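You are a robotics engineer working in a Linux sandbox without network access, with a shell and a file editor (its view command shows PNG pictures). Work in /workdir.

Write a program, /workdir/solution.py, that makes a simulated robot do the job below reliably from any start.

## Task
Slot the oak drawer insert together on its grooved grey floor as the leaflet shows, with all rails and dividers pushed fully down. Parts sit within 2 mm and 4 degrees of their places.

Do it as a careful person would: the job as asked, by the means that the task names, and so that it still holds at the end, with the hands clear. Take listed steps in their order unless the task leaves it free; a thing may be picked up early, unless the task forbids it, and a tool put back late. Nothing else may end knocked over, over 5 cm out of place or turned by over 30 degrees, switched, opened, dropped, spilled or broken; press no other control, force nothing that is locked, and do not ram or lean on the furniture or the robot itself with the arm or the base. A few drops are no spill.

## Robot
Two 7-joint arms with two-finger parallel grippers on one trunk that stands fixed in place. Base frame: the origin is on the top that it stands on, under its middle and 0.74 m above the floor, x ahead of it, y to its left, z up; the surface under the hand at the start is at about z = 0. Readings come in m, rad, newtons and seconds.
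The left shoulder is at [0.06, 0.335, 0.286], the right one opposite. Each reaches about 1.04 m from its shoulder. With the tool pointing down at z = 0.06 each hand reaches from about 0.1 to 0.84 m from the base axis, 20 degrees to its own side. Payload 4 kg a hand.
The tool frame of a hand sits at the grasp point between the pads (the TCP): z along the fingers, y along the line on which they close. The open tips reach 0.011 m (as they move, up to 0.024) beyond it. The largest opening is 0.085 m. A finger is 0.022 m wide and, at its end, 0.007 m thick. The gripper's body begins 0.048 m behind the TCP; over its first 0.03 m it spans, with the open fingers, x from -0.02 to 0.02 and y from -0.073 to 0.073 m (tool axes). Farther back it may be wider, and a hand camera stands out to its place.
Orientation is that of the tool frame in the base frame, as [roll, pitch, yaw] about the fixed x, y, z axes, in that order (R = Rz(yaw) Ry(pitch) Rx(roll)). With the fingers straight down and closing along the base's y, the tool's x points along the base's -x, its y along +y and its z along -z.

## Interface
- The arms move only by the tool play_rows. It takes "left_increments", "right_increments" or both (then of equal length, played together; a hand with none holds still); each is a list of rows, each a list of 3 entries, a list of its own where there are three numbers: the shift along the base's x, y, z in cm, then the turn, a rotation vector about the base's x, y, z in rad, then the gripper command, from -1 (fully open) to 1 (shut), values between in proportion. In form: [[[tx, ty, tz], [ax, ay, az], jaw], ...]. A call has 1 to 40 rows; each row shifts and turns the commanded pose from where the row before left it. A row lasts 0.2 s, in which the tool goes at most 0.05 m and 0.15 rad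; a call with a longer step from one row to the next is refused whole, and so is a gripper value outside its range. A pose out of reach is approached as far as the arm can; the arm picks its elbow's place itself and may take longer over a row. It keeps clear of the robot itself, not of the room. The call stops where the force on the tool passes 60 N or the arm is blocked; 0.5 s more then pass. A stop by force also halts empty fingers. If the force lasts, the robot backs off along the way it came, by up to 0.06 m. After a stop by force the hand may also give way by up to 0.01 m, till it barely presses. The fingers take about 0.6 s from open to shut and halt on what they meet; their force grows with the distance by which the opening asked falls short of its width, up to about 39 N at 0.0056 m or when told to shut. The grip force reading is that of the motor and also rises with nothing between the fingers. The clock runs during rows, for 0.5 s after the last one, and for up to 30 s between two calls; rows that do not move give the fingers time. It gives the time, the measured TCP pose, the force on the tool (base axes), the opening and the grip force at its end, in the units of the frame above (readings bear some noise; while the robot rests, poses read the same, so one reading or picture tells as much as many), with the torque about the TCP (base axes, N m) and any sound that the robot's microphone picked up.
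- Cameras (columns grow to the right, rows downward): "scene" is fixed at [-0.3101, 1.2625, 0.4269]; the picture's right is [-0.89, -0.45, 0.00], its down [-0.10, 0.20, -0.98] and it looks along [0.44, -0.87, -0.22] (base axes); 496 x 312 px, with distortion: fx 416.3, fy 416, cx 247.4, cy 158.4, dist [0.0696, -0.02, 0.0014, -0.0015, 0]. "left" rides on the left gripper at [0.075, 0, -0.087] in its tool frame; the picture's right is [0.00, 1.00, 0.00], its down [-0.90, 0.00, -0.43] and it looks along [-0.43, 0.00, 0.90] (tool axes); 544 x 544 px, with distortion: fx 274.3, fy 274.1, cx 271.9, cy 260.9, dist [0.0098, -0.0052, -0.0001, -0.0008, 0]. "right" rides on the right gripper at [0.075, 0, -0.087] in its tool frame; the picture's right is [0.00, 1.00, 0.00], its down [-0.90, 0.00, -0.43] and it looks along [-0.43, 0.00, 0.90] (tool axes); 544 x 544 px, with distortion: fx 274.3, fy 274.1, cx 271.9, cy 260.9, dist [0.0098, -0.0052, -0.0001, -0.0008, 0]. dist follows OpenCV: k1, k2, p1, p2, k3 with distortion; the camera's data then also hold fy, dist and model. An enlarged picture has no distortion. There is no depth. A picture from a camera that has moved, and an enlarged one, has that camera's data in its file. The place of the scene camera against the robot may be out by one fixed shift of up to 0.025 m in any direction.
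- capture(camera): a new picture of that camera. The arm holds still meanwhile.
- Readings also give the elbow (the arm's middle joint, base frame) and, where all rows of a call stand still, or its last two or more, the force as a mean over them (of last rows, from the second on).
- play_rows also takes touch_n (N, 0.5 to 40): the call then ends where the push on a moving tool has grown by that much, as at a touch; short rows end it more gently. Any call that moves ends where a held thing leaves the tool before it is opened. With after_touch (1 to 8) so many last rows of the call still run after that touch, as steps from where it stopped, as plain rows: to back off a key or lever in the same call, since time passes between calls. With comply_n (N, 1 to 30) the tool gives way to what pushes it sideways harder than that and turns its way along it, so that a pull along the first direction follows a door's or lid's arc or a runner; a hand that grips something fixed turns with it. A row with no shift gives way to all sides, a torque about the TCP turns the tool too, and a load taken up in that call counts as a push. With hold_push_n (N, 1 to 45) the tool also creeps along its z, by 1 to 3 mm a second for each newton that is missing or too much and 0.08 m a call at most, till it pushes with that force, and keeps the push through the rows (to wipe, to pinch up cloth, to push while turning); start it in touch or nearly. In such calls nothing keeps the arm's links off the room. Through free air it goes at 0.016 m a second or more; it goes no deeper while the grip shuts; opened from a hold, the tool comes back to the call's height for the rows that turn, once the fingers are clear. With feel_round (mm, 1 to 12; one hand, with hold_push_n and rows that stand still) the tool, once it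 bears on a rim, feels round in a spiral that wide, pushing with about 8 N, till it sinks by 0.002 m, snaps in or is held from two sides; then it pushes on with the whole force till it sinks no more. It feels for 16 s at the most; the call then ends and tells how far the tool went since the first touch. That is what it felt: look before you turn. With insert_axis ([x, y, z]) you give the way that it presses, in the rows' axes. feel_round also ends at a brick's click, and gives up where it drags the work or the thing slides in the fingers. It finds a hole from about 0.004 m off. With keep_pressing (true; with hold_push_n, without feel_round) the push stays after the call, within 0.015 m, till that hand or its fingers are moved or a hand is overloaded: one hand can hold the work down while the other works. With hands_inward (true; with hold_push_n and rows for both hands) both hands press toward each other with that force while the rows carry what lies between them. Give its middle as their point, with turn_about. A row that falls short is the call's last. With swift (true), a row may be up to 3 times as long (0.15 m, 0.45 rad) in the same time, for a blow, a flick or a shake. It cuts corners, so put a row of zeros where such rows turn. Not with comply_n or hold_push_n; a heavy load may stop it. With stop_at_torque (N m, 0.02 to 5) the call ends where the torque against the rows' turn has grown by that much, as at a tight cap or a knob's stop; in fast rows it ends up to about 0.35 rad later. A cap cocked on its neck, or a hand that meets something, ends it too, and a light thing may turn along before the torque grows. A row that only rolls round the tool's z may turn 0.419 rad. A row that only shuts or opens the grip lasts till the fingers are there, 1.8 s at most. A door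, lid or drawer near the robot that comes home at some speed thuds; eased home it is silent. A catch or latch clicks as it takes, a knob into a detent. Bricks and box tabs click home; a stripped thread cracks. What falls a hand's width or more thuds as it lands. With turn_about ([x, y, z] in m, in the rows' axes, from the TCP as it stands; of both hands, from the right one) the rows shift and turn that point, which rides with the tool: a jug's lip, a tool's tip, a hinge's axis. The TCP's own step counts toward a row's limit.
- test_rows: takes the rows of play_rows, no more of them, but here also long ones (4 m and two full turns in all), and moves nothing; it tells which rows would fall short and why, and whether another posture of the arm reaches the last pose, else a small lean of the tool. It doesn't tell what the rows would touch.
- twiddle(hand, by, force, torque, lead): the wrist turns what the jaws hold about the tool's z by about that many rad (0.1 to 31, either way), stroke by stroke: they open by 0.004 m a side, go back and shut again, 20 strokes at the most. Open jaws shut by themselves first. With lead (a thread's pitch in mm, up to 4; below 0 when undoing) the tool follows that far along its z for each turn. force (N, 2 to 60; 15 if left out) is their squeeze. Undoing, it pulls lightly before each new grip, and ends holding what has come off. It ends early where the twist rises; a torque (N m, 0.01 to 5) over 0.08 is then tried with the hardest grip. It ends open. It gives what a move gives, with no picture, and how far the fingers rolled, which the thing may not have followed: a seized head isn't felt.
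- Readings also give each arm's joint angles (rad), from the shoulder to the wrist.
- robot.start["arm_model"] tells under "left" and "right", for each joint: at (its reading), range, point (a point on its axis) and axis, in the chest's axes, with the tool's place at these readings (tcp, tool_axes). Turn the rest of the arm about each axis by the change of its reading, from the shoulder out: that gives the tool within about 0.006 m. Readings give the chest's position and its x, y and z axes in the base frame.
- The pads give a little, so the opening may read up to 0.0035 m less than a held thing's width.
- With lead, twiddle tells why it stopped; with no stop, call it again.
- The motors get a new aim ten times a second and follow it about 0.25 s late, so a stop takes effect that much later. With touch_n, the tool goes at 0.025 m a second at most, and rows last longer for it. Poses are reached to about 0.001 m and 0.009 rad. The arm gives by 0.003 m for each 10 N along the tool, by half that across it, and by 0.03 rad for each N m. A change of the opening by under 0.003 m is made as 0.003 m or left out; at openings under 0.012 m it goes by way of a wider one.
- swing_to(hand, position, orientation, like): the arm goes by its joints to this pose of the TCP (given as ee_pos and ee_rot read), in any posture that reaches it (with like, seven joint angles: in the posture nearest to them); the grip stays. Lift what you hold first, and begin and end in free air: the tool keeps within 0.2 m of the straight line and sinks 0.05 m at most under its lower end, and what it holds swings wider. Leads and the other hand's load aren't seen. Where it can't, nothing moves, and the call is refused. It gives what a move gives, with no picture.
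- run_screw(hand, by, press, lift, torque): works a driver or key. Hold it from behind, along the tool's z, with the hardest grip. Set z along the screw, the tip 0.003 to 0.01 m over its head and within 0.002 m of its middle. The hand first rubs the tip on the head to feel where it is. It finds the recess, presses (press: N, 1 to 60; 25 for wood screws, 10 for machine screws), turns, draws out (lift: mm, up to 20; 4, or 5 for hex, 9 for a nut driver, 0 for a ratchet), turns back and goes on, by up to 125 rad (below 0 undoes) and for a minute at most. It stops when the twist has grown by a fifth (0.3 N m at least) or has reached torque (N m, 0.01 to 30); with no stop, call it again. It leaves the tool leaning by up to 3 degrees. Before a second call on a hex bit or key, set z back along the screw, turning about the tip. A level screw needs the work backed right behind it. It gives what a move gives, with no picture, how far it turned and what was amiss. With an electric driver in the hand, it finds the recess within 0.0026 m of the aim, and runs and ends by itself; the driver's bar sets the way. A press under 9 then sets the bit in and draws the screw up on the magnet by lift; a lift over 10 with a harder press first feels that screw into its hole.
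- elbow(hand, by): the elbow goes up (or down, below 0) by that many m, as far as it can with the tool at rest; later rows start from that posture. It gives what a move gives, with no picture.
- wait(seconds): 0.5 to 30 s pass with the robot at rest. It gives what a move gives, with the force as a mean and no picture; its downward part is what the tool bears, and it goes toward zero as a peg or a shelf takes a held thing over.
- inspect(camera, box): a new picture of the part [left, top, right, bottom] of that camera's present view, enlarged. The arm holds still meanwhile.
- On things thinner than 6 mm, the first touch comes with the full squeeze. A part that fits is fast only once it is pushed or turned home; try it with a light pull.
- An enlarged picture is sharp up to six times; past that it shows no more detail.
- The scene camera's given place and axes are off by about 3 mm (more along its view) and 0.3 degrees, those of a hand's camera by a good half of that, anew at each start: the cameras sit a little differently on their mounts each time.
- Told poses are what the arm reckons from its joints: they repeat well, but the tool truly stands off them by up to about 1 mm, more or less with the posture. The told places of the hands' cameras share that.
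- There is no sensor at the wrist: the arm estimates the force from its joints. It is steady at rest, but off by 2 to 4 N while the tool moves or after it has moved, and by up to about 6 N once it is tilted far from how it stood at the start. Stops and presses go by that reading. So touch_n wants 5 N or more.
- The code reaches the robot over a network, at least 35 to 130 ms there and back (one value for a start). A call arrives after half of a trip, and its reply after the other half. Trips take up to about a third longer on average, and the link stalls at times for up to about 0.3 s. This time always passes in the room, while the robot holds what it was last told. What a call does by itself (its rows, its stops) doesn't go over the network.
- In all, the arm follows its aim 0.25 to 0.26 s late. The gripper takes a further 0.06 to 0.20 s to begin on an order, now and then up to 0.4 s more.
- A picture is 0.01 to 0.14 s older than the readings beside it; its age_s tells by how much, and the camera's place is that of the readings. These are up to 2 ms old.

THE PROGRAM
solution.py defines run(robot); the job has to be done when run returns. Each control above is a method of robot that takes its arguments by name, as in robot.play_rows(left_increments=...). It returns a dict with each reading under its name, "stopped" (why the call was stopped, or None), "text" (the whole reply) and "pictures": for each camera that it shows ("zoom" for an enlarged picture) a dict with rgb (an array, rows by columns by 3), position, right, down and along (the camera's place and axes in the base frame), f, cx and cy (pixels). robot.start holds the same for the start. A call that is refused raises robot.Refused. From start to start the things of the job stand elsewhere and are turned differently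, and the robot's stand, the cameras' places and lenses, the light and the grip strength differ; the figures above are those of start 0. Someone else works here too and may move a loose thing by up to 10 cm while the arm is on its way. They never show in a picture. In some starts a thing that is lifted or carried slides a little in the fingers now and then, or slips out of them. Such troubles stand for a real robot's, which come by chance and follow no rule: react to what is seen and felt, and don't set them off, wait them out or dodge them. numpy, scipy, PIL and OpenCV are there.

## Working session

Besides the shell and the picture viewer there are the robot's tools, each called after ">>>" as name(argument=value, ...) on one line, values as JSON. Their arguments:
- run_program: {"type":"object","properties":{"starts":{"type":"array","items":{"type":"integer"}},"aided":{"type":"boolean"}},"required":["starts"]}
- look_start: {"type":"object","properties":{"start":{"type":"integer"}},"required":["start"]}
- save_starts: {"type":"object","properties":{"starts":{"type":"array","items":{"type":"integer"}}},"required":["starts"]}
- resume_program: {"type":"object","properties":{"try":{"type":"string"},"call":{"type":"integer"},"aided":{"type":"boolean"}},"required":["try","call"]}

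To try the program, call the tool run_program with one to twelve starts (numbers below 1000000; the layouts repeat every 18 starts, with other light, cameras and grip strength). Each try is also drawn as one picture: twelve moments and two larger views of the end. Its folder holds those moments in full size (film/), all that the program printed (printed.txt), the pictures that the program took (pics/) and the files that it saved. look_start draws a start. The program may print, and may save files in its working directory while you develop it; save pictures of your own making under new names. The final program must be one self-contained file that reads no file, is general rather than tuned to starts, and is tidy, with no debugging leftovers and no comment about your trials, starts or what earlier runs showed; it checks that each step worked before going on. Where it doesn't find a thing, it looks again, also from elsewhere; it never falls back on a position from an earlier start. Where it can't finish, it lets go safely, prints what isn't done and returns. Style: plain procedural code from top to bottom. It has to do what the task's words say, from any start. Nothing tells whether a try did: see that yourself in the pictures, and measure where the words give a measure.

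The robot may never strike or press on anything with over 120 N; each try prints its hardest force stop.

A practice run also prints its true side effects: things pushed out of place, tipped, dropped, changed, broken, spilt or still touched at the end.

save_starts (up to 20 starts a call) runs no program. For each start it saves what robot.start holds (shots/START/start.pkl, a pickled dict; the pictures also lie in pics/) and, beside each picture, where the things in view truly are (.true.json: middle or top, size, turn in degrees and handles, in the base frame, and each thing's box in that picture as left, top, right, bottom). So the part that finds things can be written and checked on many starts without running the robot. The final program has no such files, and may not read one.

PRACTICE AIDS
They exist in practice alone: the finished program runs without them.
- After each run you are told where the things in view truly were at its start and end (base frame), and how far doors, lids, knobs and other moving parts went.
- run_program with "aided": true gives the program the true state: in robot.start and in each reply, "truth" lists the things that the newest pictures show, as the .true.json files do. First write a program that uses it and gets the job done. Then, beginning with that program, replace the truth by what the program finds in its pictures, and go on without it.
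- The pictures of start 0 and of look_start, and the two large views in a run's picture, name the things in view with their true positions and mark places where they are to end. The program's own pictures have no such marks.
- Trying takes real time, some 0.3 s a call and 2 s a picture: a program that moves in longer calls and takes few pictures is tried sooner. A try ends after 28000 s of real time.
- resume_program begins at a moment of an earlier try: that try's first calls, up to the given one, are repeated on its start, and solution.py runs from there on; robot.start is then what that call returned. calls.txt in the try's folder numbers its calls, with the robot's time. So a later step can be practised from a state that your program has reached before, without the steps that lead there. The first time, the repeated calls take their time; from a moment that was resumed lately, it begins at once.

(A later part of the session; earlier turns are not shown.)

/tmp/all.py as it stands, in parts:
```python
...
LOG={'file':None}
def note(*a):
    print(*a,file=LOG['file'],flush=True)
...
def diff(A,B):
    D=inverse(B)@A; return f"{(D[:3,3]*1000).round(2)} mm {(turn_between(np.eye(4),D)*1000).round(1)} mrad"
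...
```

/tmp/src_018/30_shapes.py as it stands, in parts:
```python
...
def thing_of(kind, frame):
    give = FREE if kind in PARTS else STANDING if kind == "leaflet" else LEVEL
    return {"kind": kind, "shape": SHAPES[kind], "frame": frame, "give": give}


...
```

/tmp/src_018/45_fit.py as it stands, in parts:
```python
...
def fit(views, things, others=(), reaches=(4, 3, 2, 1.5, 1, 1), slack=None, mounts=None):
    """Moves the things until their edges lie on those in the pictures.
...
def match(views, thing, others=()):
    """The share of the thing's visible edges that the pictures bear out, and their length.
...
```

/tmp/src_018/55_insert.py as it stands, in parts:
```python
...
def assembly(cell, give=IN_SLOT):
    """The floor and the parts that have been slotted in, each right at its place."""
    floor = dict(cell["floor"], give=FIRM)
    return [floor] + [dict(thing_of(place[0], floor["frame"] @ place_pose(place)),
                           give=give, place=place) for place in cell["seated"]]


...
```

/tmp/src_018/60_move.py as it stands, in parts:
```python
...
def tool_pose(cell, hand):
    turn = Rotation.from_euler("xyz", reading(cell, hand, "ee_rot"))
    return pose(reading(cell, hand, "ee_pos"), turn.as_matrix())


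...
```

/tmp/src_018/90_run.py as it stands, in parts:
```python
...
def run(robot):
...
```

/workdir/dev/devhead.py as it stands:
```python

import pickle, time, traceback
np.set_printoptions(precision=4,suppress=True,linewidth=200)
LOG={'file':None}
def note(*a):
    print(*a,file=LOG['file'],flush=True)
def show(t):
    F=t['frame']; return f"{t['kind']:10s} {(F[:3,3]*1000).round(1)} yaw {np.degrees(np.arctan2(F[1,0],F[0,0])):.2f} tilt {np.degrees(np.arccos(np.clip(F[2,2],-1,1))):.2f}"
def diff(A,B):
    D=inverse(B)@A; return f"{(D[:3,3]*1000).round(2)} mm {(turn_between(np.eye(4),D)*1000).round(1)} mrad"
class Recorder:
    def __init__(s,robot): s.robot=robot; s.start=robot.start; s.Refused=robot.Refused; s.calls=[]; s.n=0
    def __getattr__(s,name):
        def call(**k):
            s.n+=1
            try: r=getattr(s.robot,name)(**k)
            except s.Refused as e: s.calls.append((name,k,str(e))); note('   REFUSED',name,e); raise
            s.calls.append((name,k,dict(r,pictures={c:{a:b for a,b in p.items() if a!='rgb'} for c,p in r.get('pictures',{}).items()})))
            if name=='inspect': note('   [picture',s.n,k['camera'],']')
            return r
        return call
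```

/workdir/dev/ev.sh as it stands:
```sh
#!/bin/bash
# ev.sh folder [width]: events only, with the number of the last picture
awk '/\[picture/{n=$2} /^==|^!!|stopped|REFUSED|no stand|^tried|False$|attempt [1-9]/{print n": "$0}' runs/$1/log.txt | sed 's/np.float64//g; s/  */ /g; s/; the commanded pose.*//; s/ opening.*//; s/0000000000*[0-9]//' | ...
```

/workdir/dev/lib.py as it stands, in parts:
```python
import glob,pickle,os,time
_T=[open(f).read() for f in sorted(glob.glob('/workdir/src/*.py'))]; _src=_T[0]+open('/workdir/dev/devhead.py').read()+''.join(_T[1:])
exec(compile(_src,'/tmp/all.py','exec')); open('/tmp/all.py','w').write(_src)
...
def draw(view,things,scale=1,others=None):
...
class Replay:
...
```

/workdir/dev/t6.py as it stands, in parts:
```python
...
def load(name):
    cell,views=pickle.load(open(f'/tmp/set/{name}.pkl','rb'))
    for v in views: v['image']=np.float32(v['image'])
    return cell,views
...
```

```bash
cd /workdir && bash dev/ev.sh 018_start64 140 | tail -32; echo; bash dev/ev.sh 018_start57 140
```

```text
234: == slot left ('long rail', 0, -90) 0.04 0.026
263: == take left long rail [424.2 320.9 31.7] yaw 0.01 tilt 0.54 cost 0.14 at [0.007 0. 0.0265] way [ 0. 0. -1.] depth 0.02
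275: == slot left ('long rail', 0, 90) 0.12 0.026
311: == take right divider [ 526.4 -377. 32.2] yaw -179.29 tilt 0.08 cost 0.0 at [0. 0. 0.0265] way [ 0. 0. -1.] depth 0.02
322: == slot right ('divider', -70, 60) 0.0 0.026
350: == take right divider [ 383.1 -443.5 27.8] yaw -69.64 tilt 12.80 cost 0.04 at [0. 0. 0.0265] way [ 0. 0. -1.] depth 0.02
362: == slot right ('divider', -70, -60) 0.09 0.026
362: stopped stopped (right hand): the held thing left the tool
362: !! TROUBLE a divider slipped out of the fingers
394: tried 18 [('d', 0.87, 1.14), ('d', 0.85, 0.75), ('d', 0.73, 0.28)]
400: == take left divider [ 170.9 -138.5 22.4] yaw 121.70 tilt 0.41 cost 0.11 at [0. 0. 0.0265] way [ 0. 0. -1.] depth 0.02
410: == slot left ('divider', -70, -60) 0.11 0.026
446: == take left divider [ 290.6 -193.4 22.8] yaw 175.75 tilt 0.41 cost 0.07 at [0. 0. 0.0265] way [ 0. 0. -1.] depth 0.02
456: == slot left ('divider', 80, -60) 0.12 0.026
484: == take left divider [ 510.5 -288.7 21.9] yaw 168.41 tilt 94.25 cost 3.36 at [ 0. -0.0194 -0.0122] way [0. 0.9689 0.2474] depth 0.0095
496: == meeting [ 0.4009 -0.2756 0.1659] [ 0.0005 -0.8523 -0.5231]
498: == take right divider [ 400.8 -299.5 160.5] yaw 179.82 tilt 45.97 cost 0.0 at [0. 0. 0.0265] way [ 0. 0. -1.] depth 0.02
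503: == slot right ('divider', -20, 0) 0.0 0.026
503: stopped stopped (right hand): the held thing left the tool
503: !! TROUBLE a divider slipped out of the fingers
542: tried 1 [('d', 0.78, 0.66)]
548: == take left divider [ 372.6 -216.7 19.3] yaw 5.68 tilt 84.99 cost 3.43 at [ 0. 0.0173 -0.007 ] way [ 0. -1. 0.] depth 0.0095
558: == meeting [ 0.4004 -0.1727 0.1673] [ 0.0001 -0.6971 -0.717 ]
560: == take right divider [ 399.5 -190.2 159.3] yaw -0.02 tilt 45.67 cost 0.25 at [0.0059 0. 0.0285] way [-0.2474 0. -0.9689] depth 0.02
565: == slot right ('divider', -20, 0) 0.0 0.026
574: !! TROUBLE a divider has slid too far in the fingers
574: == aside right divider [ 150. -200. 22.5] yaw 0.00 tilt 0.00 0.36
574: stopped stopped in row 3 (right hand): the force on the tool changed by as much as was asked
574: !! TROUBLE a divider was not set down flat
611: tried 1 [('d', 0.84, 0.67)]
617: == take left divider [ 127.5 -199.6 22.5] yaw -177.63 tilt 0.52 cost 0.07 at [0. 0. 0.0265] way [ 0. 0. -1.] depth 0.02
627: == slot left ('divider', -20, 0) 0.14 0.026

28: tried 15 [('l', 0.83, 2.5), ('l', 0.85, 2.03), ('l', 0.86, 2.02), ('l', 0.83, 1.82), ('c', 0.79, 1.07), ('c', 0.81, 1.07), ('c', 0.8, 0.
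28: == take right cross rail [ 440.7 -220.9 33.3] yaw 4.82 tilt 0.13 cost 0.0 at [0. 0. 0.0285] way [ 0. 0. -1.] depth 0.02
39: == slot right ('cross rail', -125, 0) 0.02 0.026
53: == take left cross rail [ 436.5 -171.1 33.2] yaw 4.80 tilt 0.26 cost 0.0 at [0. 0. 0.0285] way [ 0. 0. -1.] depth 0.02
68: == slot left ('cross rail', 125, 0) 0.03 0.026
82: == take right cross rail [ 445. -270.7 33.3] yaw -175.19 tilt 0.06 cost 0.22 at [0. 0. 0.0285] way [ 0. 0. -1.] depth 0.02
96: == slot right ('cross rail', 35, 0) 0.03 0.026
119: == take left long rail [424.4 520.6 31.8] yaw -0.02 tilt 0.13 cost 0.03 at [0.007 0. 0.0265] way [ 0. 0. -1.] depth 0.02
131: == slot left ('long rail', 0, 30) 0.02 0.026
160: == take left long rail [424.4 470.6 31.8] yaw -0.02 tilt 0.07 cost 0.08 at [0.007 0. 0.0265] way [ 0. 0. -1.] depth 0.02
172: == slot left ('long rail', 0, -30) 0.1 0.026
208: == take left long rail [424.4 420.8 31.6] yaw -0.01 tilt 0.71 cost 0.06 at [0.007 0. 0.0265] way [ 0. 0. -1.] depth 0.02
218: == slot left ('long rail', 0, 90) 0.03 0.026
247: == take left long rail [347.2 347.9 31.6] yaw -4.63 tilt 0.02 cost 0.35 at [0.0129 0. 0.0285] way [-0.2474 0. -0.9689] depth 0.02
259: == slot left ('long rail', 0, -90) 0.17 0.026
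296: == take left divider [ 244.6 -275.5 31.6] yaw -168.75 tilt 0.43 cost 0.0 at [0. 0. 0.0265] way [ 0. 0. -1.] depth 0.02
306: == slot left ('divider', -70, 60) 0.03 0.026
334: == take right divider [ 453. -342.1 32.1] yaw 81.69 tilt 0.21 cost 0.01 at [0. 0. 0.0265] way [ 0. 0. -1.] depth 0.02
347: == slot right ('divider', -70, -60) 0.02 0.026
383: == take left divider [207.9 -84.2 22.3] yaw 44.20 tilt 0.47 cost 0.03 at [0. 0. 0.0265] way [ 0. 0. -1.] depth 0.02
396: == slot left ('divider', -20, 0) 0.07 0.026
424: == take right divider [198.1 16.1 22.4] yaw 122.34 tilt 0.23 cost 0.24 at [0. 0. 0.0265] way [ 0. 0. -1.] depth 0.02
438: == slot right ('divider', 80, -60) 0.21 0.026
466: == line up again [-2.99 1.05 1.2 ] mm [ 1.8 -60.1 -0.4] mrad
494: attempt 2 height 4.8 [0.0051 0.0413]
496: attempt 3 height 3.8 [0.0036 0.0054]
506: == line up again [-7.78 0.15 5.65] mm [ -1.5 -90.6 9.1] mrad
535: attempt 5 height -0.1 [0.0004 0.0133]
```

```bash
cd /workdir && awk '/\[picture 641/{p=1} /\[picture 745/{p=0} p' runs/018_start59/log.txt | grep -v travel | cut -c1-170 | head -150
```

```text
   [picture 641 left ]
   grip [ 0.55 -0.53  0.68] mm [ 1.8  0.2 -0.1] mrad [0.76 0.3 ]
== take right divider    [ 400.  -190.9  159.9] yaw 90.92 tilt 86.02 cost 0.37 at [0.     0.     0.0265] way [ 0.  0. -1.] depth 0.02 opening 0.026000000000000002
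   [picture 644 right ]
   sight [-0.1   0.92 -0.74] mm [ 1.5 -1.  -5.4] mrad 0.92
   [picture 646 right ]
   sight [-0.33  1.   -0.89] mm [ 2.3 -1.1 -7.1] mrad 0.89
   at grasp [ 0.27  0.31 -0.49] mm [ 0.7 -1.6  5.6] mrad [-2.2  2.3  0.9]
   closed 0.0119 31.0 [-2.2  1.4  0.7]
== slot right ('divider', 80, -60) 0.09 0.026000000000000002
   [picture 656 right ]
   grip [-0.21 -0.59 -0.23] mm [ 0.1 -0.7 -0.3] mrad [0.72 0.13]
   floor [ 0.68 -0.59 -0.25] mm [-2.  -3.4  0.3] mrad 0.83 seat [ 0.05 -0.2   0.  ] mm [ 0.  -0.  -1.4] mrad
   [picture 658 right ]
   grip [-0.45 -0.18 -0.07] mm [ 0.  -1.3 -0.5] mrad [0.73 0.13]
   floor [-0.2   0.46 -0.68] mm [-1.9 -4.4  1.5] mrad 0.84 seat [-0.39 -0.15  0.  ] mm [ 0. -0. -3.] mrad
      down [  0.52   0.99 -52.64] mm [ 2.7 -5.1 -0.5] mrad 0 [-0.9 -0.3 -0.6]
      down [  0.02  -0.41 -49.54] mm [ 0.7 -0.1 -0.4] mrad 0 [ 0.7 -0.5 -0.1]
      down [  0.58   0.57 -46.74] mm [ 0.7 -0.1 -0.4] mrad 0.2 [ 1.4 -0.6 -1.1]
      down [ -0.94  -0.07 -43.44] mm [ 0.7 -0.1 -0.4] mrad 0 [-0.2 -1.   0. ]
      down [  0.06   0.68 -41.34] mm [ 0.7 -2.1 -0.4] mrad 0.9 [ 0.1  0.  -0.5]
      down [  0.45   0.01 -37.44] mm [-8.3  2.9 -0.4] mrad 0 [0.2 1.  0.2]
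      down [ -0.44   0.57 -34.44] mm [ 0.7 -2.1 -0.4] mrad 0 [-1.2 -0.3  0.2]
      down [ -0.03   0.53 -32.74] mm [ 0.7 -0.1 -0.4] mrad 1.3 [-1.  -0.4  1.1]
      down [  0.15   0.65 -32.54] mm [ 0.7 -3.1  1.5] mrad 4.1 [-2.9 -1.6  7. ]
      down [  0.25   0.67 -32.44] mm [ 0.7 -5.1  1.5] mrad 7.0 [-3.5 -2.7 10. ]
   attempt 0 height 32.4 [0.0327 0.0008]
   [picture 672 right ]
   grip [ 0.09 -0.17 -0.04] mm [ 0.  -1.1 -0.6] mrad [0.81 0.13]
   floor [ 0.21 -0.15 -0.71] mm [-2.5 -3.5 -1. ] mrad 0.82 seat [-0.33 -0.09  0.  ] mm [ 0.  -0.  -3.5] mrad
      down [ -0.6   -0.1  -35.57] mm [-0.2 -0.6 -1.4] mrad 0 [-0.2 -0.5 -0.2]
      down [  0.23  -0.29 -32.97] mm [-0.2 -0.6 -1.4] mrad 0.4 [ 0.2 -0.5 -0.3]
      down [ -0.36   0.33 -32.57] mm [-1.2  4.4  2.6] mrad 3.0 [-2.  -1.2  4.2]
      down [ -0.18   0.46 -32.47] mm [-2.2  1.4  3.6] mrad 5.9 [-2.5 -3.   7.6]
      down [  0.02   0.49 -32.27] mm [-2.2 -0.6  3.6] mrad 8.7 [-3.4 -4.8 12. ]
   attempt 1 height 32.3 [0.0327 0.0073]
   [picture 681 right ]
   grip [ 0.24 -0.06 -0.02] mm [ 0.  -0.8 -0.5] mrad [0.82 0.13]
   floor [-0.09 -0.25 -0.96] mm [-2.  -2.2  0.2] mrad 0.83 seat [-0.34 -0.24  0.  ] mm [0.  0.  0.8] mrad
      down [  0.37  -0.1  -36.73] mm [ 7.7 -8.9  1.6] mrad 1.4 [ 0.3 -3.1 -0.4]
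      down [  0.49  -0.29 -33.33] mm [ 0.5 -3.9 -1.4] mrad 1.0 [ 0.9 -2.6 -0.6]
      down [  0.47  -0.19 -32.93] mm [ 0.5 -3.9 -0.4] mrad 3.6 [-0.4 -5.3  4.6]
      down [  0.56  -0.07 -32.83] mm [ 2.5 -4.9 -0.4] mrad 6.5 [-1.3 -7.7  9.4]
      down [  0.4    0.31 -32.93] mm [2.6 0.1 5.6] mrad 9.6 [-2.3 -9.2 14.9]
   attempt 2 height 32.9 [0.033  0.0084]
   [picture 690 right ]
   grip [-0.13  0.2   0.11] mm [-0.  -1.4 -0.9] mrad [0.8  0.13]
   floor [ 0.8  -0.11 -0.84] mm [-2.  -3.3  2.4] mrad 0.82 seat [-0.41 -0.24  0.  ] mm [0.  0.  2.2] mrad
      down [  0.46   0.52 -35.93] mm [-3.5 -3.1 -3.7] mrad 0 [ 0.7 -0.1 -0.2]
      down [ -0.03   0.33 -33.13] mm [-0.5  1.8  3.3] mrad 0.2 [ 0.6 -0.5 -0.8]
      down [  0.14  -0.16 -29.83] mm [-2.5  4.8  3.3] mrad 0 [-1.3  0.  -0.8]
      down [  0.38   0.17 -26.63] mm [-0.5  1.8  3.3] mrad 0 [ 1.1 -0.7  0.2]
      down [ -0.09   0.5  -24.23] mm [-0.5  3.8  3.3] mrad 0.6 [-1.5 -0.7 -0.6]
      down [  0.47   0.08 -21.93] mm [ 1.5 -3.1 -7.7] mrad 1.3 [-1.8 -0.1  0.7]
      down [  0.25   0.13 -18.83] mm [2.7 0.8 3.3] mrad 1.2 [-4.5  0.4  0.8]
      down [ -0.02  -0.12 -16.03] mm [2.7 0.8 3.3] mrad 1.4 [-4.3 -1.2  0.9]
      down [  0.03   0.08 -12.53] mm [ 1.5 -5.2 -3.7] mrad 0.9 [-1.9  0.5  0.7]
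      down [-0.2   0.24 -9.63] mm [ 1.5 -2.2 -3.7] mrad 1.0 [-3.3 -0.6  2.3]
      down [-0.34 -0.29 -5.94] mm [-5.4  1.9 -4.7] mrad 0.3 [ 0.1 -0.1  0.2]
      down [-0.18 -0.07 -3.33] mm [ 1.5 -1.2  6.3] mrad 0.7 [-0.9 -1.1 -0.4]
      down [-0.11  0.14 -3.33] mm [ 0.5 -1.2 -1.7] mrad 3.7 [-1.5 -3.   3.8]
      down [-0.16  0.44 -3.33] mm [-0.5 -1.2 -1.7] mrad 6.7 [-3.1 -4.9  9.2]
      down [-0.    0.76 -3.43] mm [-0.5 -1.2 -0.7] mrad 9.8 [-4.2 -5.6 13.8]
   attempt 3 height 3.4 [0.0039 0.0021]
   [picture 709 right ]
   grip [-0.01 -0.08  0.05] mm [-0.  -0.8  0.2] mrad [0.72 0.13]
   floor [-0.21 -0.22 -0.73] mm [-2.6 -1.1 -1.4] mrad 0.83 seat [-0.46 -0.06  0.  ] mm [-0.   0.   1.2] mrad
      down [ 1.34  0.2  -7.91] mm [-2.6  3.5  2.6] mrad 0.5 [-2.4 -1.4  0.7]
      down [ 0.88  0.43 -4.71] mm [-2.6  5.5  0.6] mrad 0.3 [-4.3 -2.4  0.6]
      down [ 0.86  0.53 -3.51] mm [-2.6  3.5  2.6] mrad 2.1 [-4.6 -2.6  3.6]
      down [ 0.85  0.63 -3.51] mm [-1.6  1.5  1.6] mrad 5.1 [-6.  -3.1  7.7]
      down [ 0.8   0.93 -3.41] mm [ 2.6 -1.5  2.6] mrad 8.0 [-8.5 -6.2 12.5]
      down [ 0.59  1.   -3.41] mm [0.4 0.5 0.6] mrad 11.0 [-9.9 -7.2 17.4]
   attempt 4 height 3.4 [0.0035 0.0033]
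   [picture 719 right ]
   grip [-0.06 -0.12  0.  ] mm [ 0.  -0.8 -0.3] mrad [0.73 0.12]
   floor [-0.6  -2.45 -1.02] mm [ -4.2  -2.1 -10.6] mrad 0.79 seat [-0.56  0.    0.  ] mm [-0.  0.  3.] mrad
      down [ 0.16 -0.26 -7.93] mm [ 1.3 -2.7  4.1] mrad 1.4 [-4.8 -3.6  3.3]
      down [-0.19 -0.01 -4.33] mm [ 1.3 -2.6 -0.9] mrad 0.8 [-3.8 -1.9  1.9]
      down [-0.49 -0.06 -3.53] mm [ 1.3 -0.6 -0.9] mrad 3.0 [-4.6 -4.1  6.5]
      down [-0.5   0.04 -3.53] mm [ 1.5  1.4 -0.9] mrad 6.0 [-5.5 -5.8 10.7]
      down [-0.6   0.03 -3.53] mm [0.3 1.3 1.1] mrad 9.0 [-5.2 -6.5 15.2]
      down [-0.63  0.22 -3.53] mm [ 0.3 -0.7  4.1] mrad 12.0 [-6.4 -8.2 19.4]
   attempt 5 height 3.5 [0.0036 0.0022]
   [picture 729 right ]
   grip [-0.13  0.18  0.  ] mm [-0.  -0.9  0.1] mrad [0.72 0.12]
   floor [ 0.44 -0.4  -0.5 ] mm [-1.7  0.1 -0.5] mrad 0.81 seat [-0.46 -0.35  0.  ] mm [0.  0.  0.7] mrad
      down [ 1.88 -0.11 -6.72] mm [ 0.2  0.9 -1.8] mrad 0.5 [-2.8 -1.7  1.9]
      down [ 1.32  0.12 -3.62] mm [ 1.4  0.9 -0.8] mrad 0.4 [-3.5 -5.   2.5]
      down [ 1.3   0.22 -3.32] mm [ 1.4 -1.1  1.2] mrad 3.1 [-4.8 -7.4  7.4]
      down [ 0.64  0.63 -3.13] mm [ 0.4 -1.1  1.2] mrad 5.9 [-6.4 -8.2 12.4]
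      down [ 0.52  0.71 -3.03] mm [ 0.4 -3.1  1.2] mrad 8.8 [-6.9 -9.6 16.8]
      down [ 0.33  0.68 -3.03] mm [-8.8  2.9  1.2] mrad 11.8 [-8.7 -9.6 21.4]
   attempt 6 height 3.0 [0.0033 0.0106]
   [picture 739 right ]
   grip [-0.15  0.27  0.01] mm [-0.  -0.8 -0.3] mrad [0.73 0.13]
   floor [ 0.9  -2.87 -0.72] mm [-3.3 -1.1 -6.6] mrad 0.81 seat [-0.52 -0.14  0.  ] mm [-0.   0.  -0.1] mrad
== line up again [-8.58  0.24  0.37] mm [ 2.1  6.4 12.1] mrad
   [picture 741 right ]
   grip [ 0.14 -0.37 -0.14] mm [ 0.   0.1 -0.2] mrad [0.71 0.13]
   floor [ 0.2  -1.15 -0.88] mm [-2.7 -3.7 -3.8] mrad 0.85 seat [-0.48 -0.23  0.  ] mm [-0.  -0.   9.5] mrad
!! TROUBLE a divider does not go in
== aside right divider    [390.  -80.   22.5] yaw 0.00 tilt 0.00 0.43
   stopped stopped in row 3 (right hand): the force on the tool changed by as much as was asked; the commanded pose now lies on the row's line, as far along as the tool g
   [picture 750 right ]
   [picture 752 right ]
   [picture 754 right ]
   [picture 756 right ]
   [picture 758 right ]
   [picture 760 right ]
   [picture 763 left ]
   [picture 765 left ]
   [picture 767 left ]
   [picture 769 left ]
   [picture 771 left ]
   [picture 773 left ]
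   [picture 775 left ]
   [picture 777 left ]
   [picture 779 left ]
tried 0 [('d', 0.84, 0.85)]
floor      [291.2 111.6   5.9] yaw 97.14 tilt 0.00 [ 0.76 13.65]
cross rail [306.7 -12.5  32.4] yaw -172.86 tilt 0.00 [0.77 4.77]
cross rail [286.8 146.3  32.4] yaw -172.86 tilt 0.00 [0.78 5.06]
cross rail [275.6 235.6  32.4] yaw -172.86 tilt 0.00 [0.77 4.98]
long rail  [320.9 115.3  34.4] yaw 97.14 tilt 0.00 [0.81 6.86]
long rail  [261.4 107.8  34.4] yaw 97.14 tilt 0.00 [0.86 7.27]
long rail  [380.5 122.8  34.4] yaw 97.14 tilt 0.00 [0.72 6.23]
long rail  [201.9 100.4  34.4] yaw 97.14 tilt 0.00 [0.82 7.65]
divider    [359.4  49.6  34.4] yaw -172.86 tilt 0.00 [0.78 1.48]
divider    [240.3  34.6  34.4] yaw -172.86 tilt 0.00 [0.83 1.79]
divider    [293.6  91.7  34.4] yaw -172.86 tilt 0.00 [0.82 1.7 ]
divider    [390.6 -80.2  22.5] yaw 0.27 tilt 0.07 [0.85 2.49]
trunk      [0. 0. 0.] yaw 0.00 tilt 0.00 [0.28 8.55]
cross rack [ 374.9 -265.8    0.1] yaw -0.02 tilt 0.02 [ 0.75 19.33]
long rack  [324.6 402.   -0.2] yaw -177.19 tilt 0.01 [ 0.81 18.85]
leaflet    [478.2  64.4   5.9] yaw -90.00 tilt 28.84 [0.68 3.18]
stand      [478.2  64.4   5.9] yaw -90.00 tilt 28.84 [0.19 5.11]
wall       [478.2  64.4   5.9] yaw -90.00 tilt 0.77 [0.02 0.19]
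   [picture 781 left ]
   [picture 783 left ]
   [picture 785 left ]
   seat ('cross rail', -125, 0) [ 0.61 -0.75  0.27] mm [-9.4 -0.7 -0.4] mrad 0.76 True
   seat ('cross rail', 35, 0) [ 0.44 -0.25  0.15] mm [-3.3 -0.3  0.8] mrad 0.84 True
   seat ('cross rail', 125, 0) [ 0.46 -0.22  0.12] mm [-4.3  0.4  0.5] mrad 0.8 True
   seat ('long rail', 0, -30) [-0.08 -0.55 -0.45] mm [-0.3 -1.   1.3] mrad 0.84 True
   seat ('long rail', 0, 30) [-0.25 -0.09 -0.28] mm [ 4.7 -0.8 -1.2] mrad 0.83 True
   seat ('long rail', 0, -90) [ 0.71 -0.75 -0.53] mm [-0.4 -0.9 -0.7] mrad 0.87 True
   seat ('long rail', 0, 90) [-0.05 -0.1  -0.61] mm [ 1.   0.6 -0.1] mrad 0.85 True
   seat ('divider', -70, -60) [-0.75 -0.31  0.34] mm [-1.1  7.3 -2.6] mrad 0.77 True
   seat ('divider', -70, 60) [-0.48 -0.1   0.32] mm [-7.7  6.7  1. ] mrad 0.79 True
```

```bash
cd /workdir && cat dev/pics.py; ls dev; sed -n 1,200p dev/sv.py | tail -40; ls runs/018_start59/pics | sed -n 100,130p
```

```text
"""pics.py FOLDER n n n ... : sheet of the program's pictures by call number"""
import sys,pickle,glob,cv2,numpy as np
f='/workdir/runs/'+sys.argv[1]; d=pickle.load(open(f+'/calls.pkl','rb')); P=sorted(glob.glob(f+'/pics/*_zoom.png'),key=lambda p:int(p.split('/')[-1].split('_')[0]))
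idx=[i+1 for i,c in enumerate(d['calls']) if c[0]=='inspect']
ims=[]
for n in map(int,sys.argv[2:]):
    im=cv2.imread(P[idx.index(n)]).astype(np.float32); im=np.clip(im*200/np.percentile(im,95),0,255).astype(np.uint8)
    cv2.putText(im,str(n),(5,20),0,0.7,(0,0,255),2); ims.append(im)
c=min(3,len(ims))
while len(ims)%c: ims.append(ims[0]*0)
cv2.imwrite('/tmp/p.png',np.vstack([np.hstack(ims[i:i+c]) for i in range(0,len(ims),c)]))
build.py
cache.py
collect.py
devhead.py
devtail.py
ed.py
ev.sh
ex1.py
ex2.py
ex3.py
exA.py
exD.py
exN.py
exS.py
kin_test.py
layout0.pkl
layout1.pkl
layout10.pkl
layout11.pkl
layout12.pkl
layout13.pkl
layout14.pkl
layout15.pkl
layout16.pkl
layout17.pkl
layout2.pkl
layout3.pkl
layout4.pkl
layout5.pkl
layout6.pkl
layout7.pkl
layout8.pkl
layout9.pkl
lg.sh
lib.py
mini.py
mkset.py
mock.py
mock2.py
mockall.sh
mont.py
pics.py
slips.py
sv.py
t1.py
t2.py
t3.py
t4.py
t5.py
t6.py
tools.py
truths.pkl
"""surveys(folder): list of survey view lists from a recorded run"""
exec(open('/workdir/dev/lib.py').read())
import sys,json
LOG['file']=sys.stdout
def new_cell(start):
    return {"robot": None, "now": dict(start), "floor": None, "fixed": [TRUNK], "loose": [],
            "seated": {}, "held": {}, "surveys": 0, "jaw": dict.fromkeys(HANDS, -1.0),
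            "arms": {hand: read_arm(start, hand) for hand in HANDS},
            "mounts": {hand: np.eye(4) for hand in HANDS}, "tried": {hand: [] for hand in HANDS}}
class One:
    def __init__(s,r): s.r=r
    def inspect(s,**k): return s.r
def view_at(folder,numbers,mounts=None):
    f='/workdir/runs/'+folder; d=pickle.load(open(f+'/calls.pkl','rb')); P=sorted(glob.glob(f+'/pics/*_zoom.png'),key=lambda p:int(p.split('/')[-1].split('_')[0]))
    cell=new_cell(d['start']); out=[]; p=0
    if mounts: cell['mounts']=mounts
    for i,(name,k,r) in enumerate(d['calls']):
        if isinstance(r,str): continue
        if name=='inspect':
            if i+1 in numbers:
                r['pictures']['zoom']['rgb']=cv2.imread(P[p])[...,::-1]; cell['robot']=One(r); out.append(look(cell,k['camera'],k['box']))
            p+=1
        else: cell['now'].update(r)
        if i+1>=max(numbers): break
    return cell,out
def survey_numbers(folder):
    d=pickle.load(open('/workdir/runs/'+folder+'/calls.pkl','rb'))
    groups=[];last=-99;hands=''
    for i,c in enumerate(d['calls']):
        if c[0]=='inspect' and c[1]['box']==[92,0,452,360]:
            h=c[1]['camera'][0]
            if i-last>9 or (h=='r' and groups[-1][-1][1]=='l'): groups.append([])
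            groups[-1].append((i+1,h)); last=i
    return [[n for n,h in g] for g in groups if len(g)>=9]
def truth_of(s):
    T={}
    d=survey_of(s%18)
    return d[2]
238_zoom.png
241_zoom.json
241_zoom.png
244_zoom.json
244_zoom.png
246_zoom.json
246_zoom.png
251_zoom.json
251_zoom.png
254_zoom.json
254_zoom.png
256_zoom.json
256_zoom.png
281_zoom.json
281_zoom.png
290_zoom.json
290_zoom.png
298_zoom.json
298_zoom.png
304_zoom.json
304_zoom.png
306_zoom.json
306_zoom.png
314_zoom.json
314_zoom.png
316_zoom.json
316_zoom.png
318_zoom.json
318_zoom.png
321_zoom.json
321_zoom.png
```

```bash
cd /workdir && python3 dev/pics.py 018_start59 646 656 709 729 795 797 2>&1 | tail -3; awk '/\[picture 785/{p=1} p' runs/018_start59/log.txt | grep -v 'travel\|seat (' | cut -c1-150 | head -50
```

```text
   [picture 785 left ]
== take left divider    [390.6 -80.2  22.5] yaw 0.27 tilt 0.07 cost 0.35 at [0.     0.     0.0265] way [ 0.  0. -1.] depth 0.02 opening 0.026000000000
   [picture 788 left ]
   sight [ 0.1   1.08 -0.31] mm [ 2.8 -0.3  0.5] mrad 0.84
   [picture 790 left ]
   sight [ 0.17  0.54 -0.44] mm [ 2.6 -1.   1.2] mrad 0.87
   at grasp [-0.18 -0.13 -0.85] mm [1.8 1.9 2.4] mrad [-2.5  2.1 -0.1]
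   closed 0.0119 31.1 [-2.5  2.1 -0.2]
   [picture 795 left ]
   grip [ 0.16 -0.57 -0.13] mm [ 0.1 -1.  -1.5] mrad [0.88 0.13]
== slot left ('divider', 80, -60) 0.28 0.026000000000000002
   [picture 797 left ]
   grip [-0.01  0.17 -0.11] mm [-0.  -0.9 -0.3] mrad [0.83 0.13]
   floor [ 0.62 -1.03 -0.72] mm [-0.2 -1.5  0.8] mrad 0.81 seat [ 0.08 -0.28  0.  ] mm [-0.   0.  11.1] mrad
   [picture 799 left ]
   grip [0.01 0.33 0.03] mm [-0.  -1.4 -0.4] mrad [0.83 0.12]
   floor [ 0.29  0.18 -0.84] mm [-2.2 -3.6  0.2] mrad 0.83 seat [-0.03 -0.37  0.  ] mm [0.  0.  8.2] mrad
      down [  0.21  -0.3  -52.47] mm [ 3.9 -8.1 -3.5] mrad 0.2 [-3.   0.8 -1.8]
      down [  0.34  -0.59 -49.57] mm [-5.  -4.1 -3.5] mrad 0.3 [-3.2  1.2 -1.8]
      down [ -0.26   0.83 -46.06] mm [-1.1  5.9  5.5] mrad 0 [-2.9  1.8 -2.6]
      down [  0.38  -0.2  -43.97] mm [-0.1  4.9  5.5] mrad 0.9 [-2.2  1.9 -1. ]
      down [ -0.03  -0.17 -40.97] mm [-0.   3.9 -3.5] mrad 0.9 [-1.9  1.6 -0.8]
      down [  0.29   0.37 -37.46] mm [ 2.9 -8.1 -3.5] mrad 0.4 [-1.3  0.9 -0.2]
      down [ -0.69   0.12 -34.57] mm [-0.   2.9 -3.5] mrad 0.5 [-0.4  0.3 -0.7]
      down [  0.67  -0.21 -31.27] mm [-0.1  2.9  5.5] mrad 0.2 [-1.7  1.3 -0.1]
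      down [ -0.3    0.16 -28.07] mm [-3.1 -6.1 -3.5] mrad 0 [-0.9  1.5 -0.9]
      down [  0.42   0.04 -25.57] mm [1.9 0.9 5.5] mrad 0.5 [-0.7  2.  -0.4]
      down [  0.29   0.22 -22.66] mm [-0.   1.9 -3.5] mrad 0.6 [-0.8  1.6 -0.9]
      down [ -0.05  -0.25 -19.07] mm [ 2.   1.9 -3.5] mrad 0.0 [-1.4  0.6 -1. ]
      down [ -0.27  -0.18 -16.47] mm [-2.  -3.1  1.5] mrad 0.4 [-1.  -0.7  0.9]
      down [ -0.12   0.94 -13.56] mm [-2.  -1.1  1.5] mrad 0.5 [-0.2  0.6  0.5]
      down [  0.26  -0.43 -10.17] mm [-0.  -1.1  1.5] mrad 0.1 [-1.8  0.6 -0.1]
      down [ 0.45 -0.42 -7.37] mm [-2.  -1.1  1.5] mrad 0.3 [-1.7  1.6  0.6]
      down [-0.14 -0.51 -3.97] mm [-0.  -3.1  1.5] mrad 0 [-3.   2.3  1. ]
      down [ 0.11 -0.18 -1.57] mm [-0.  -2.1  3.5] mrad 0.6 [-1.6  0.6  1.7]
      down [ 0.22 -0.27  0.43] mm [ 3.1  1.9 -3.5] mrad 1.6 [-2.4  0.1  6.4]
      down [ 0.12 -0.29  0.43] mm [ 3.1  1.9 -1.5] mrad 4.6 [-5.  -0.2 13.7]
      down [ 0.02 -0.3   0.43] mm [ 3.1  0.9 -1.5] mrad 7.6 [-5.4  0.2 19.6]
   [picture 823 left ]
   grip [-0.24  0.21  0.41] mm [-0.  -2.3 -0.4] mrad [0.74 0.13]
   floor [-0.14  0.24 -0.39] mm [-2.6  0.2  1.2] mrad 0.74 seat [-0.19 -0.25  0.  ] mm [-0.   0.   3.7] mrad
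   attempt 0 height -0.2 [0.0003 0.0035]
   [picture 827 left ]
   [picture 829 left ]
   [picture 831 left ]
cpu 187.70066912800002
```

View /tmp/p.png

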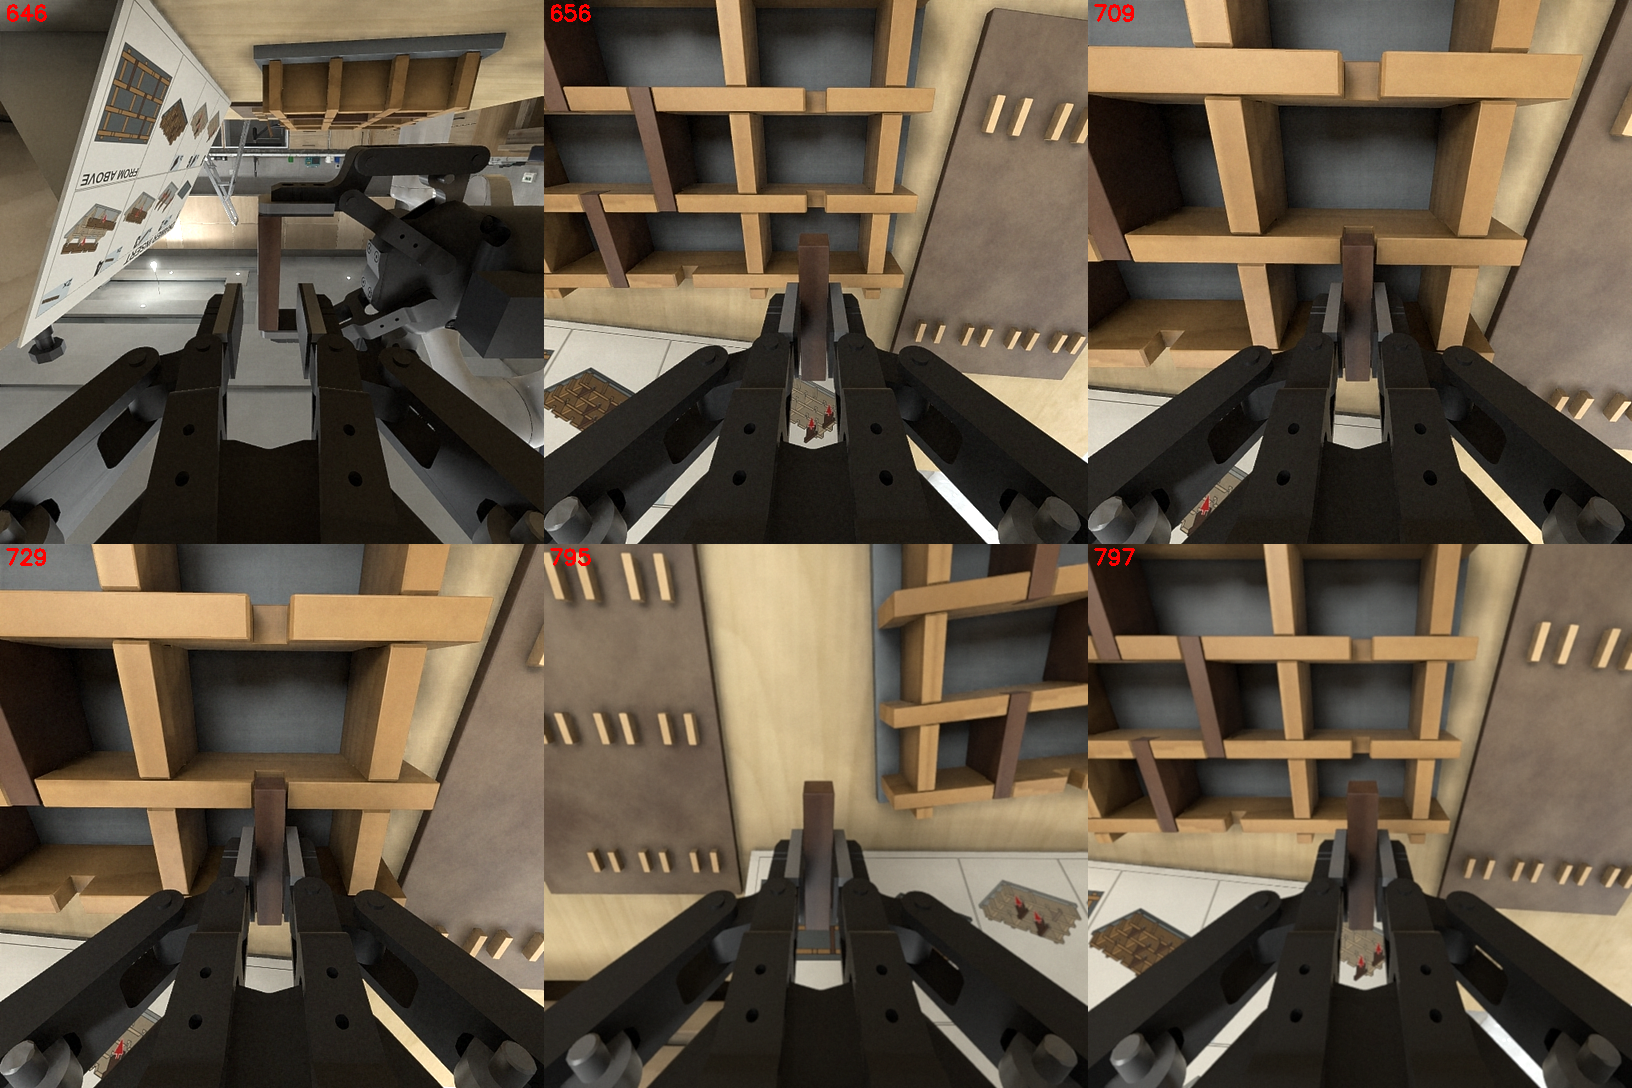

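```bash
cd /workdir && cat > dev/replay.py <<'E'
"""replay a recorded run through the present source up to call N; returns cell"""
exec(open('/workdir/dev/lib.py').read())
import sys,io
class Stop(Exception): pass
class Rep:
    class Refused(Exception): pass
    def __init__(s,folder,stop):
        f='/workdir/runs/'+folder; d=pickle.load(open(f+'/calls.pkl','rb')); s.start=d['start']; s.calls=d['calls']; s.n=0; s.p=0; s.stop=stop
        s.P=sorted(glob.glob(f+'/pics/*_zoom.png'),key=lambda p:int(p.split('/')[-1].split('_')[0]))
    def __getattr__(s,name):
        def call(**k):
            if s.n>=s.stop: raise Stop()
            nm,kk,r=s.calls[s.n]; s.n+=1
            assert nm==name,(s.n,nm,name)
            if isinstance(r,str): raise s.Refused(r)
            if name=='inspect':
                r['pictures']['zoom']['rgb']=cv2.imread(s.P[s.p])[...,::-1].copy(); s.p+=1; note('   [picture',s.n,k['camera'],']')
            return r
        return call
E
grep -n "class Replay" -A25 dev/lib.py | head -40
```

```text
30:class Replay:
31-    class Refused(Exception): pass
32-    def __init__(s,folder,upto=10**9):
33-        d=pickle.load(open(folder+'/calls.pkl','rb')); s.start=d['start']; s.calls=d['calls']; s.n=0; s.folder=folder; s.pics=sorted(glob.glob(folder+'/pics/*_zoom.png'),key=lambda p:int(p.split('/')[-1].split('_')[0])); s.upto=upto
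34-    def __getattr__(s,name):
35-        def call(**k):
36-            if s.n>=min(len(s.calls),s.upto): raise Done()
37-            n,k0,r=s.calls[s.n]; s.n+=1
38-            if n!=name: raise Done(f'diverged at {s.n}: {n} vs {name}')
39-            if isinstance(r,str): raise s.Refused(r)
40-            for c,p in r.get('pictures',{}).items(): p['rgb']=cv2.imread(s.pics.pop(0))[...,::-1]
41-            if name=='inspect': note('   [picture',s.n,k['camera'],']')
42-            return r
43-        return call
```

```bash
cd /workdir && rm dev/replay.py && cat > dev/grips.py <<'E'
"""grips.py FOLDER... : replays runs (source of run 018) and dumps the inputs of every sight_grip / sight_part"""
import sys,copy,io
exec(open('/workdir/dev/lib.py').read().replace('/workdir/src/','/tmp/src_018/'))
os.makedirs('/tmp/grips',exist_ok=True)
real_grip=sight_grip
def slim(view): return {k:(np.float16(v) if k=='image' else v) for k,v in view.items() if k not in('maps',)}
def sight_grip(cell,hand,view):
    part=cell['held'][hand]
    rec={'n':R.n,'hand':hand,'kind':part['kind'],'grip':part['grip'].copy(),'frame':part['frame'].copy(),'tool':tool_pose(cell,hand),'view':copy.deepcopy(slim(view)),'floor':cell['floor']['frame'].copy(),'seated':list(cell['seated']),'width':part['width']}
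    OUT.append(rec)
    real_grip(cell,hand,view)
    rec['after']=part['grip'].copy()
for folder in sys.argv[1:]:
    OUT=[]; R=Replay('/workdir/runs/'+folder); LOG['file']=io.StringIO()
    try: run(R)
    except Done as e: print(folder,'Done',e)
    print(folder,R.n,len(R.calls),len(OUT),flush=True)
    pickle.dump(OUT,open(f'/tmp/grips/{folder}.pkl','wb'))
E
(python3 dev/grips.py 018_start59 018_start55 > /tmp/a.txt 2>&1 & python3 dev/grips.py 018_start57 018_start64 018_start56 > /tmp/b.txt 2>&1; wait); cat /tmp/a.txt /tmp/b.txt; df -h /tmp | tail -1
```

```text
Trouble: a long rail slipped out of the fingers.
Trouble: a divider slipped out of the fingers.
Trouble: a divider slipped out of the fingers.
Trouble: a divider does not go in.
All rails and dividers are slotted in.
018_start59 832 832 62
All rails and dividers are slotted in.
018_start55 473 473 45
All rails and dividers are slotted in.
018_start57 545 545 52
Trouble: a divider slipped out of the fingers.
Trouble: a divider slipped out of the fingers.
Trouble: a divider has slid too far in the fingers.
Trouble: a divider was not set down flat.
All rails and dividers are slotted in.
018_start64 664 664 51
All rails and dividers are slotted in.
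018_start56 489 489 46
/dev/vda        252G   11G   71G  13% /
```

```bash
cd /workdir && cat > /tmp/g1.py <<'E'
exec(open('/workdir/dev/lib.py').read())
import sys
def load(folder):
    O=pickle.load(open(f'/tmp/grips/{folder}.pkl','rb'))
    for r in O: r['view']['image']=np.float32(r['view']['image'])
    return O
def others_of(r): return assembly({'floor':thing_of('floor',r['floor']),'seated':r['seated']})
if __name__=='__main__':
  O=load('018_start59'); ims=[]
  for r in O:
    if r['n'] in (641,656,658,709,795,797,799):
        v=r['view']; oth=others_of(r); t=thing_of(r['kind'],r['tool']@r['after'])
        print(r['n'],r['hand'],'grip',(r['after'][:3,3]*1000).round(2),np.round(match([v],t,oth),2))
        for give in ([.002,.001,.001,.002,.008,.004],[.005,.002,.005,.01,.1,.02]):
            s=dict(t,give=np.array(give)); fit([v],[s],oth,(5,4,3,2,1.5,1,1,1))
            print('     ',diff(s['frame'],t['frame']),np.round(match([v],s,oth),2))
        if r['n'] in(656,709,797):
            im=draw(v,[t],6,oth); ims.append(im[220*6:400*6,232*6:312*6])
  cv2.imwrite('/tmp/p.png',np.hstack(ims)[...,::-1])
E
python3 /tmp/g1.py
```

```text
641 left grip [10.3  -0.19 11.64] [0.76 0.3 ]
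      [ 0.04 -0.11  0.05] mm [ 0.1  1.5 -0.3] mrad [0.76 0.3 ]
      [ 0.02 -0.19  0.07] mm [ 1.5  1.9 -3.4] mrad [0.76 0.29]
656 right grip [-0.19 -0.59 27.5 ] [0.72 0.13]
      [ 0.03 -0.15 -0.12] mm [ 0.  -0.3 -0.4] mrad [0.73 0.13]
      [ 1.44 -0.01 -1.84] mm [  0.  -32.4  -3.9] mrad [0.84 0.13]
658 right grip [ 0.27 -0.77 27.57] [0.73 0.13]
      [-0.03 -0.01 -0.02] mm [ 0.  -1.3 -0.4] mrad [0.73 0.13]
      [ 1.53  0.23 -3.72] mm [-0.4 -6.3 -1.7] mrad [0.84 0.14]
709 right grip [ 0.07 -0.88 27.48] [0.72 0.13]
      [-0.01  0.    0.03] mm [-0.  -0.7  0.1] mrad [0.72 0.13]
      [ 1.29  0.26 -3.33] mm [-0.1 -0.  -0.5] mrad [0.81 0.13]
795 left grip [ 0.12 -0.57 27.37] [0.88 0.13]
      [ 0.08 -0.06 -0.09] mm [ 0.  -0.9 -1.5] mrad [0.89 0.13]
      [ 0.75 -0.06 -0.88] mm [  0.2 -17.3  -5.8] mrad [0.93 0.13]
797 left grip [ 0.13 -0.4  27.48] [0.83 0.13]
      [ 0.04  0.01 -0.07] mm [-0.  -1.1 -0.3] mrad [0.83 0.13]
      [ 0.98  0.05 -1.09] mm [ -0.  -16.9  -1.6] mrad [0.85 0.13]
799 left grip [ 0.13 -0.07 27.45] [0.83 0.12]
      [ 0.02  0.07 -0.01] mm [-0.  -1.  -0.1] mrad [0.84 0.12]
      [ 0.51  0.1  -0.55] mm [-0.  -9.9 -0.6] mrad [0.86 0.13]
```

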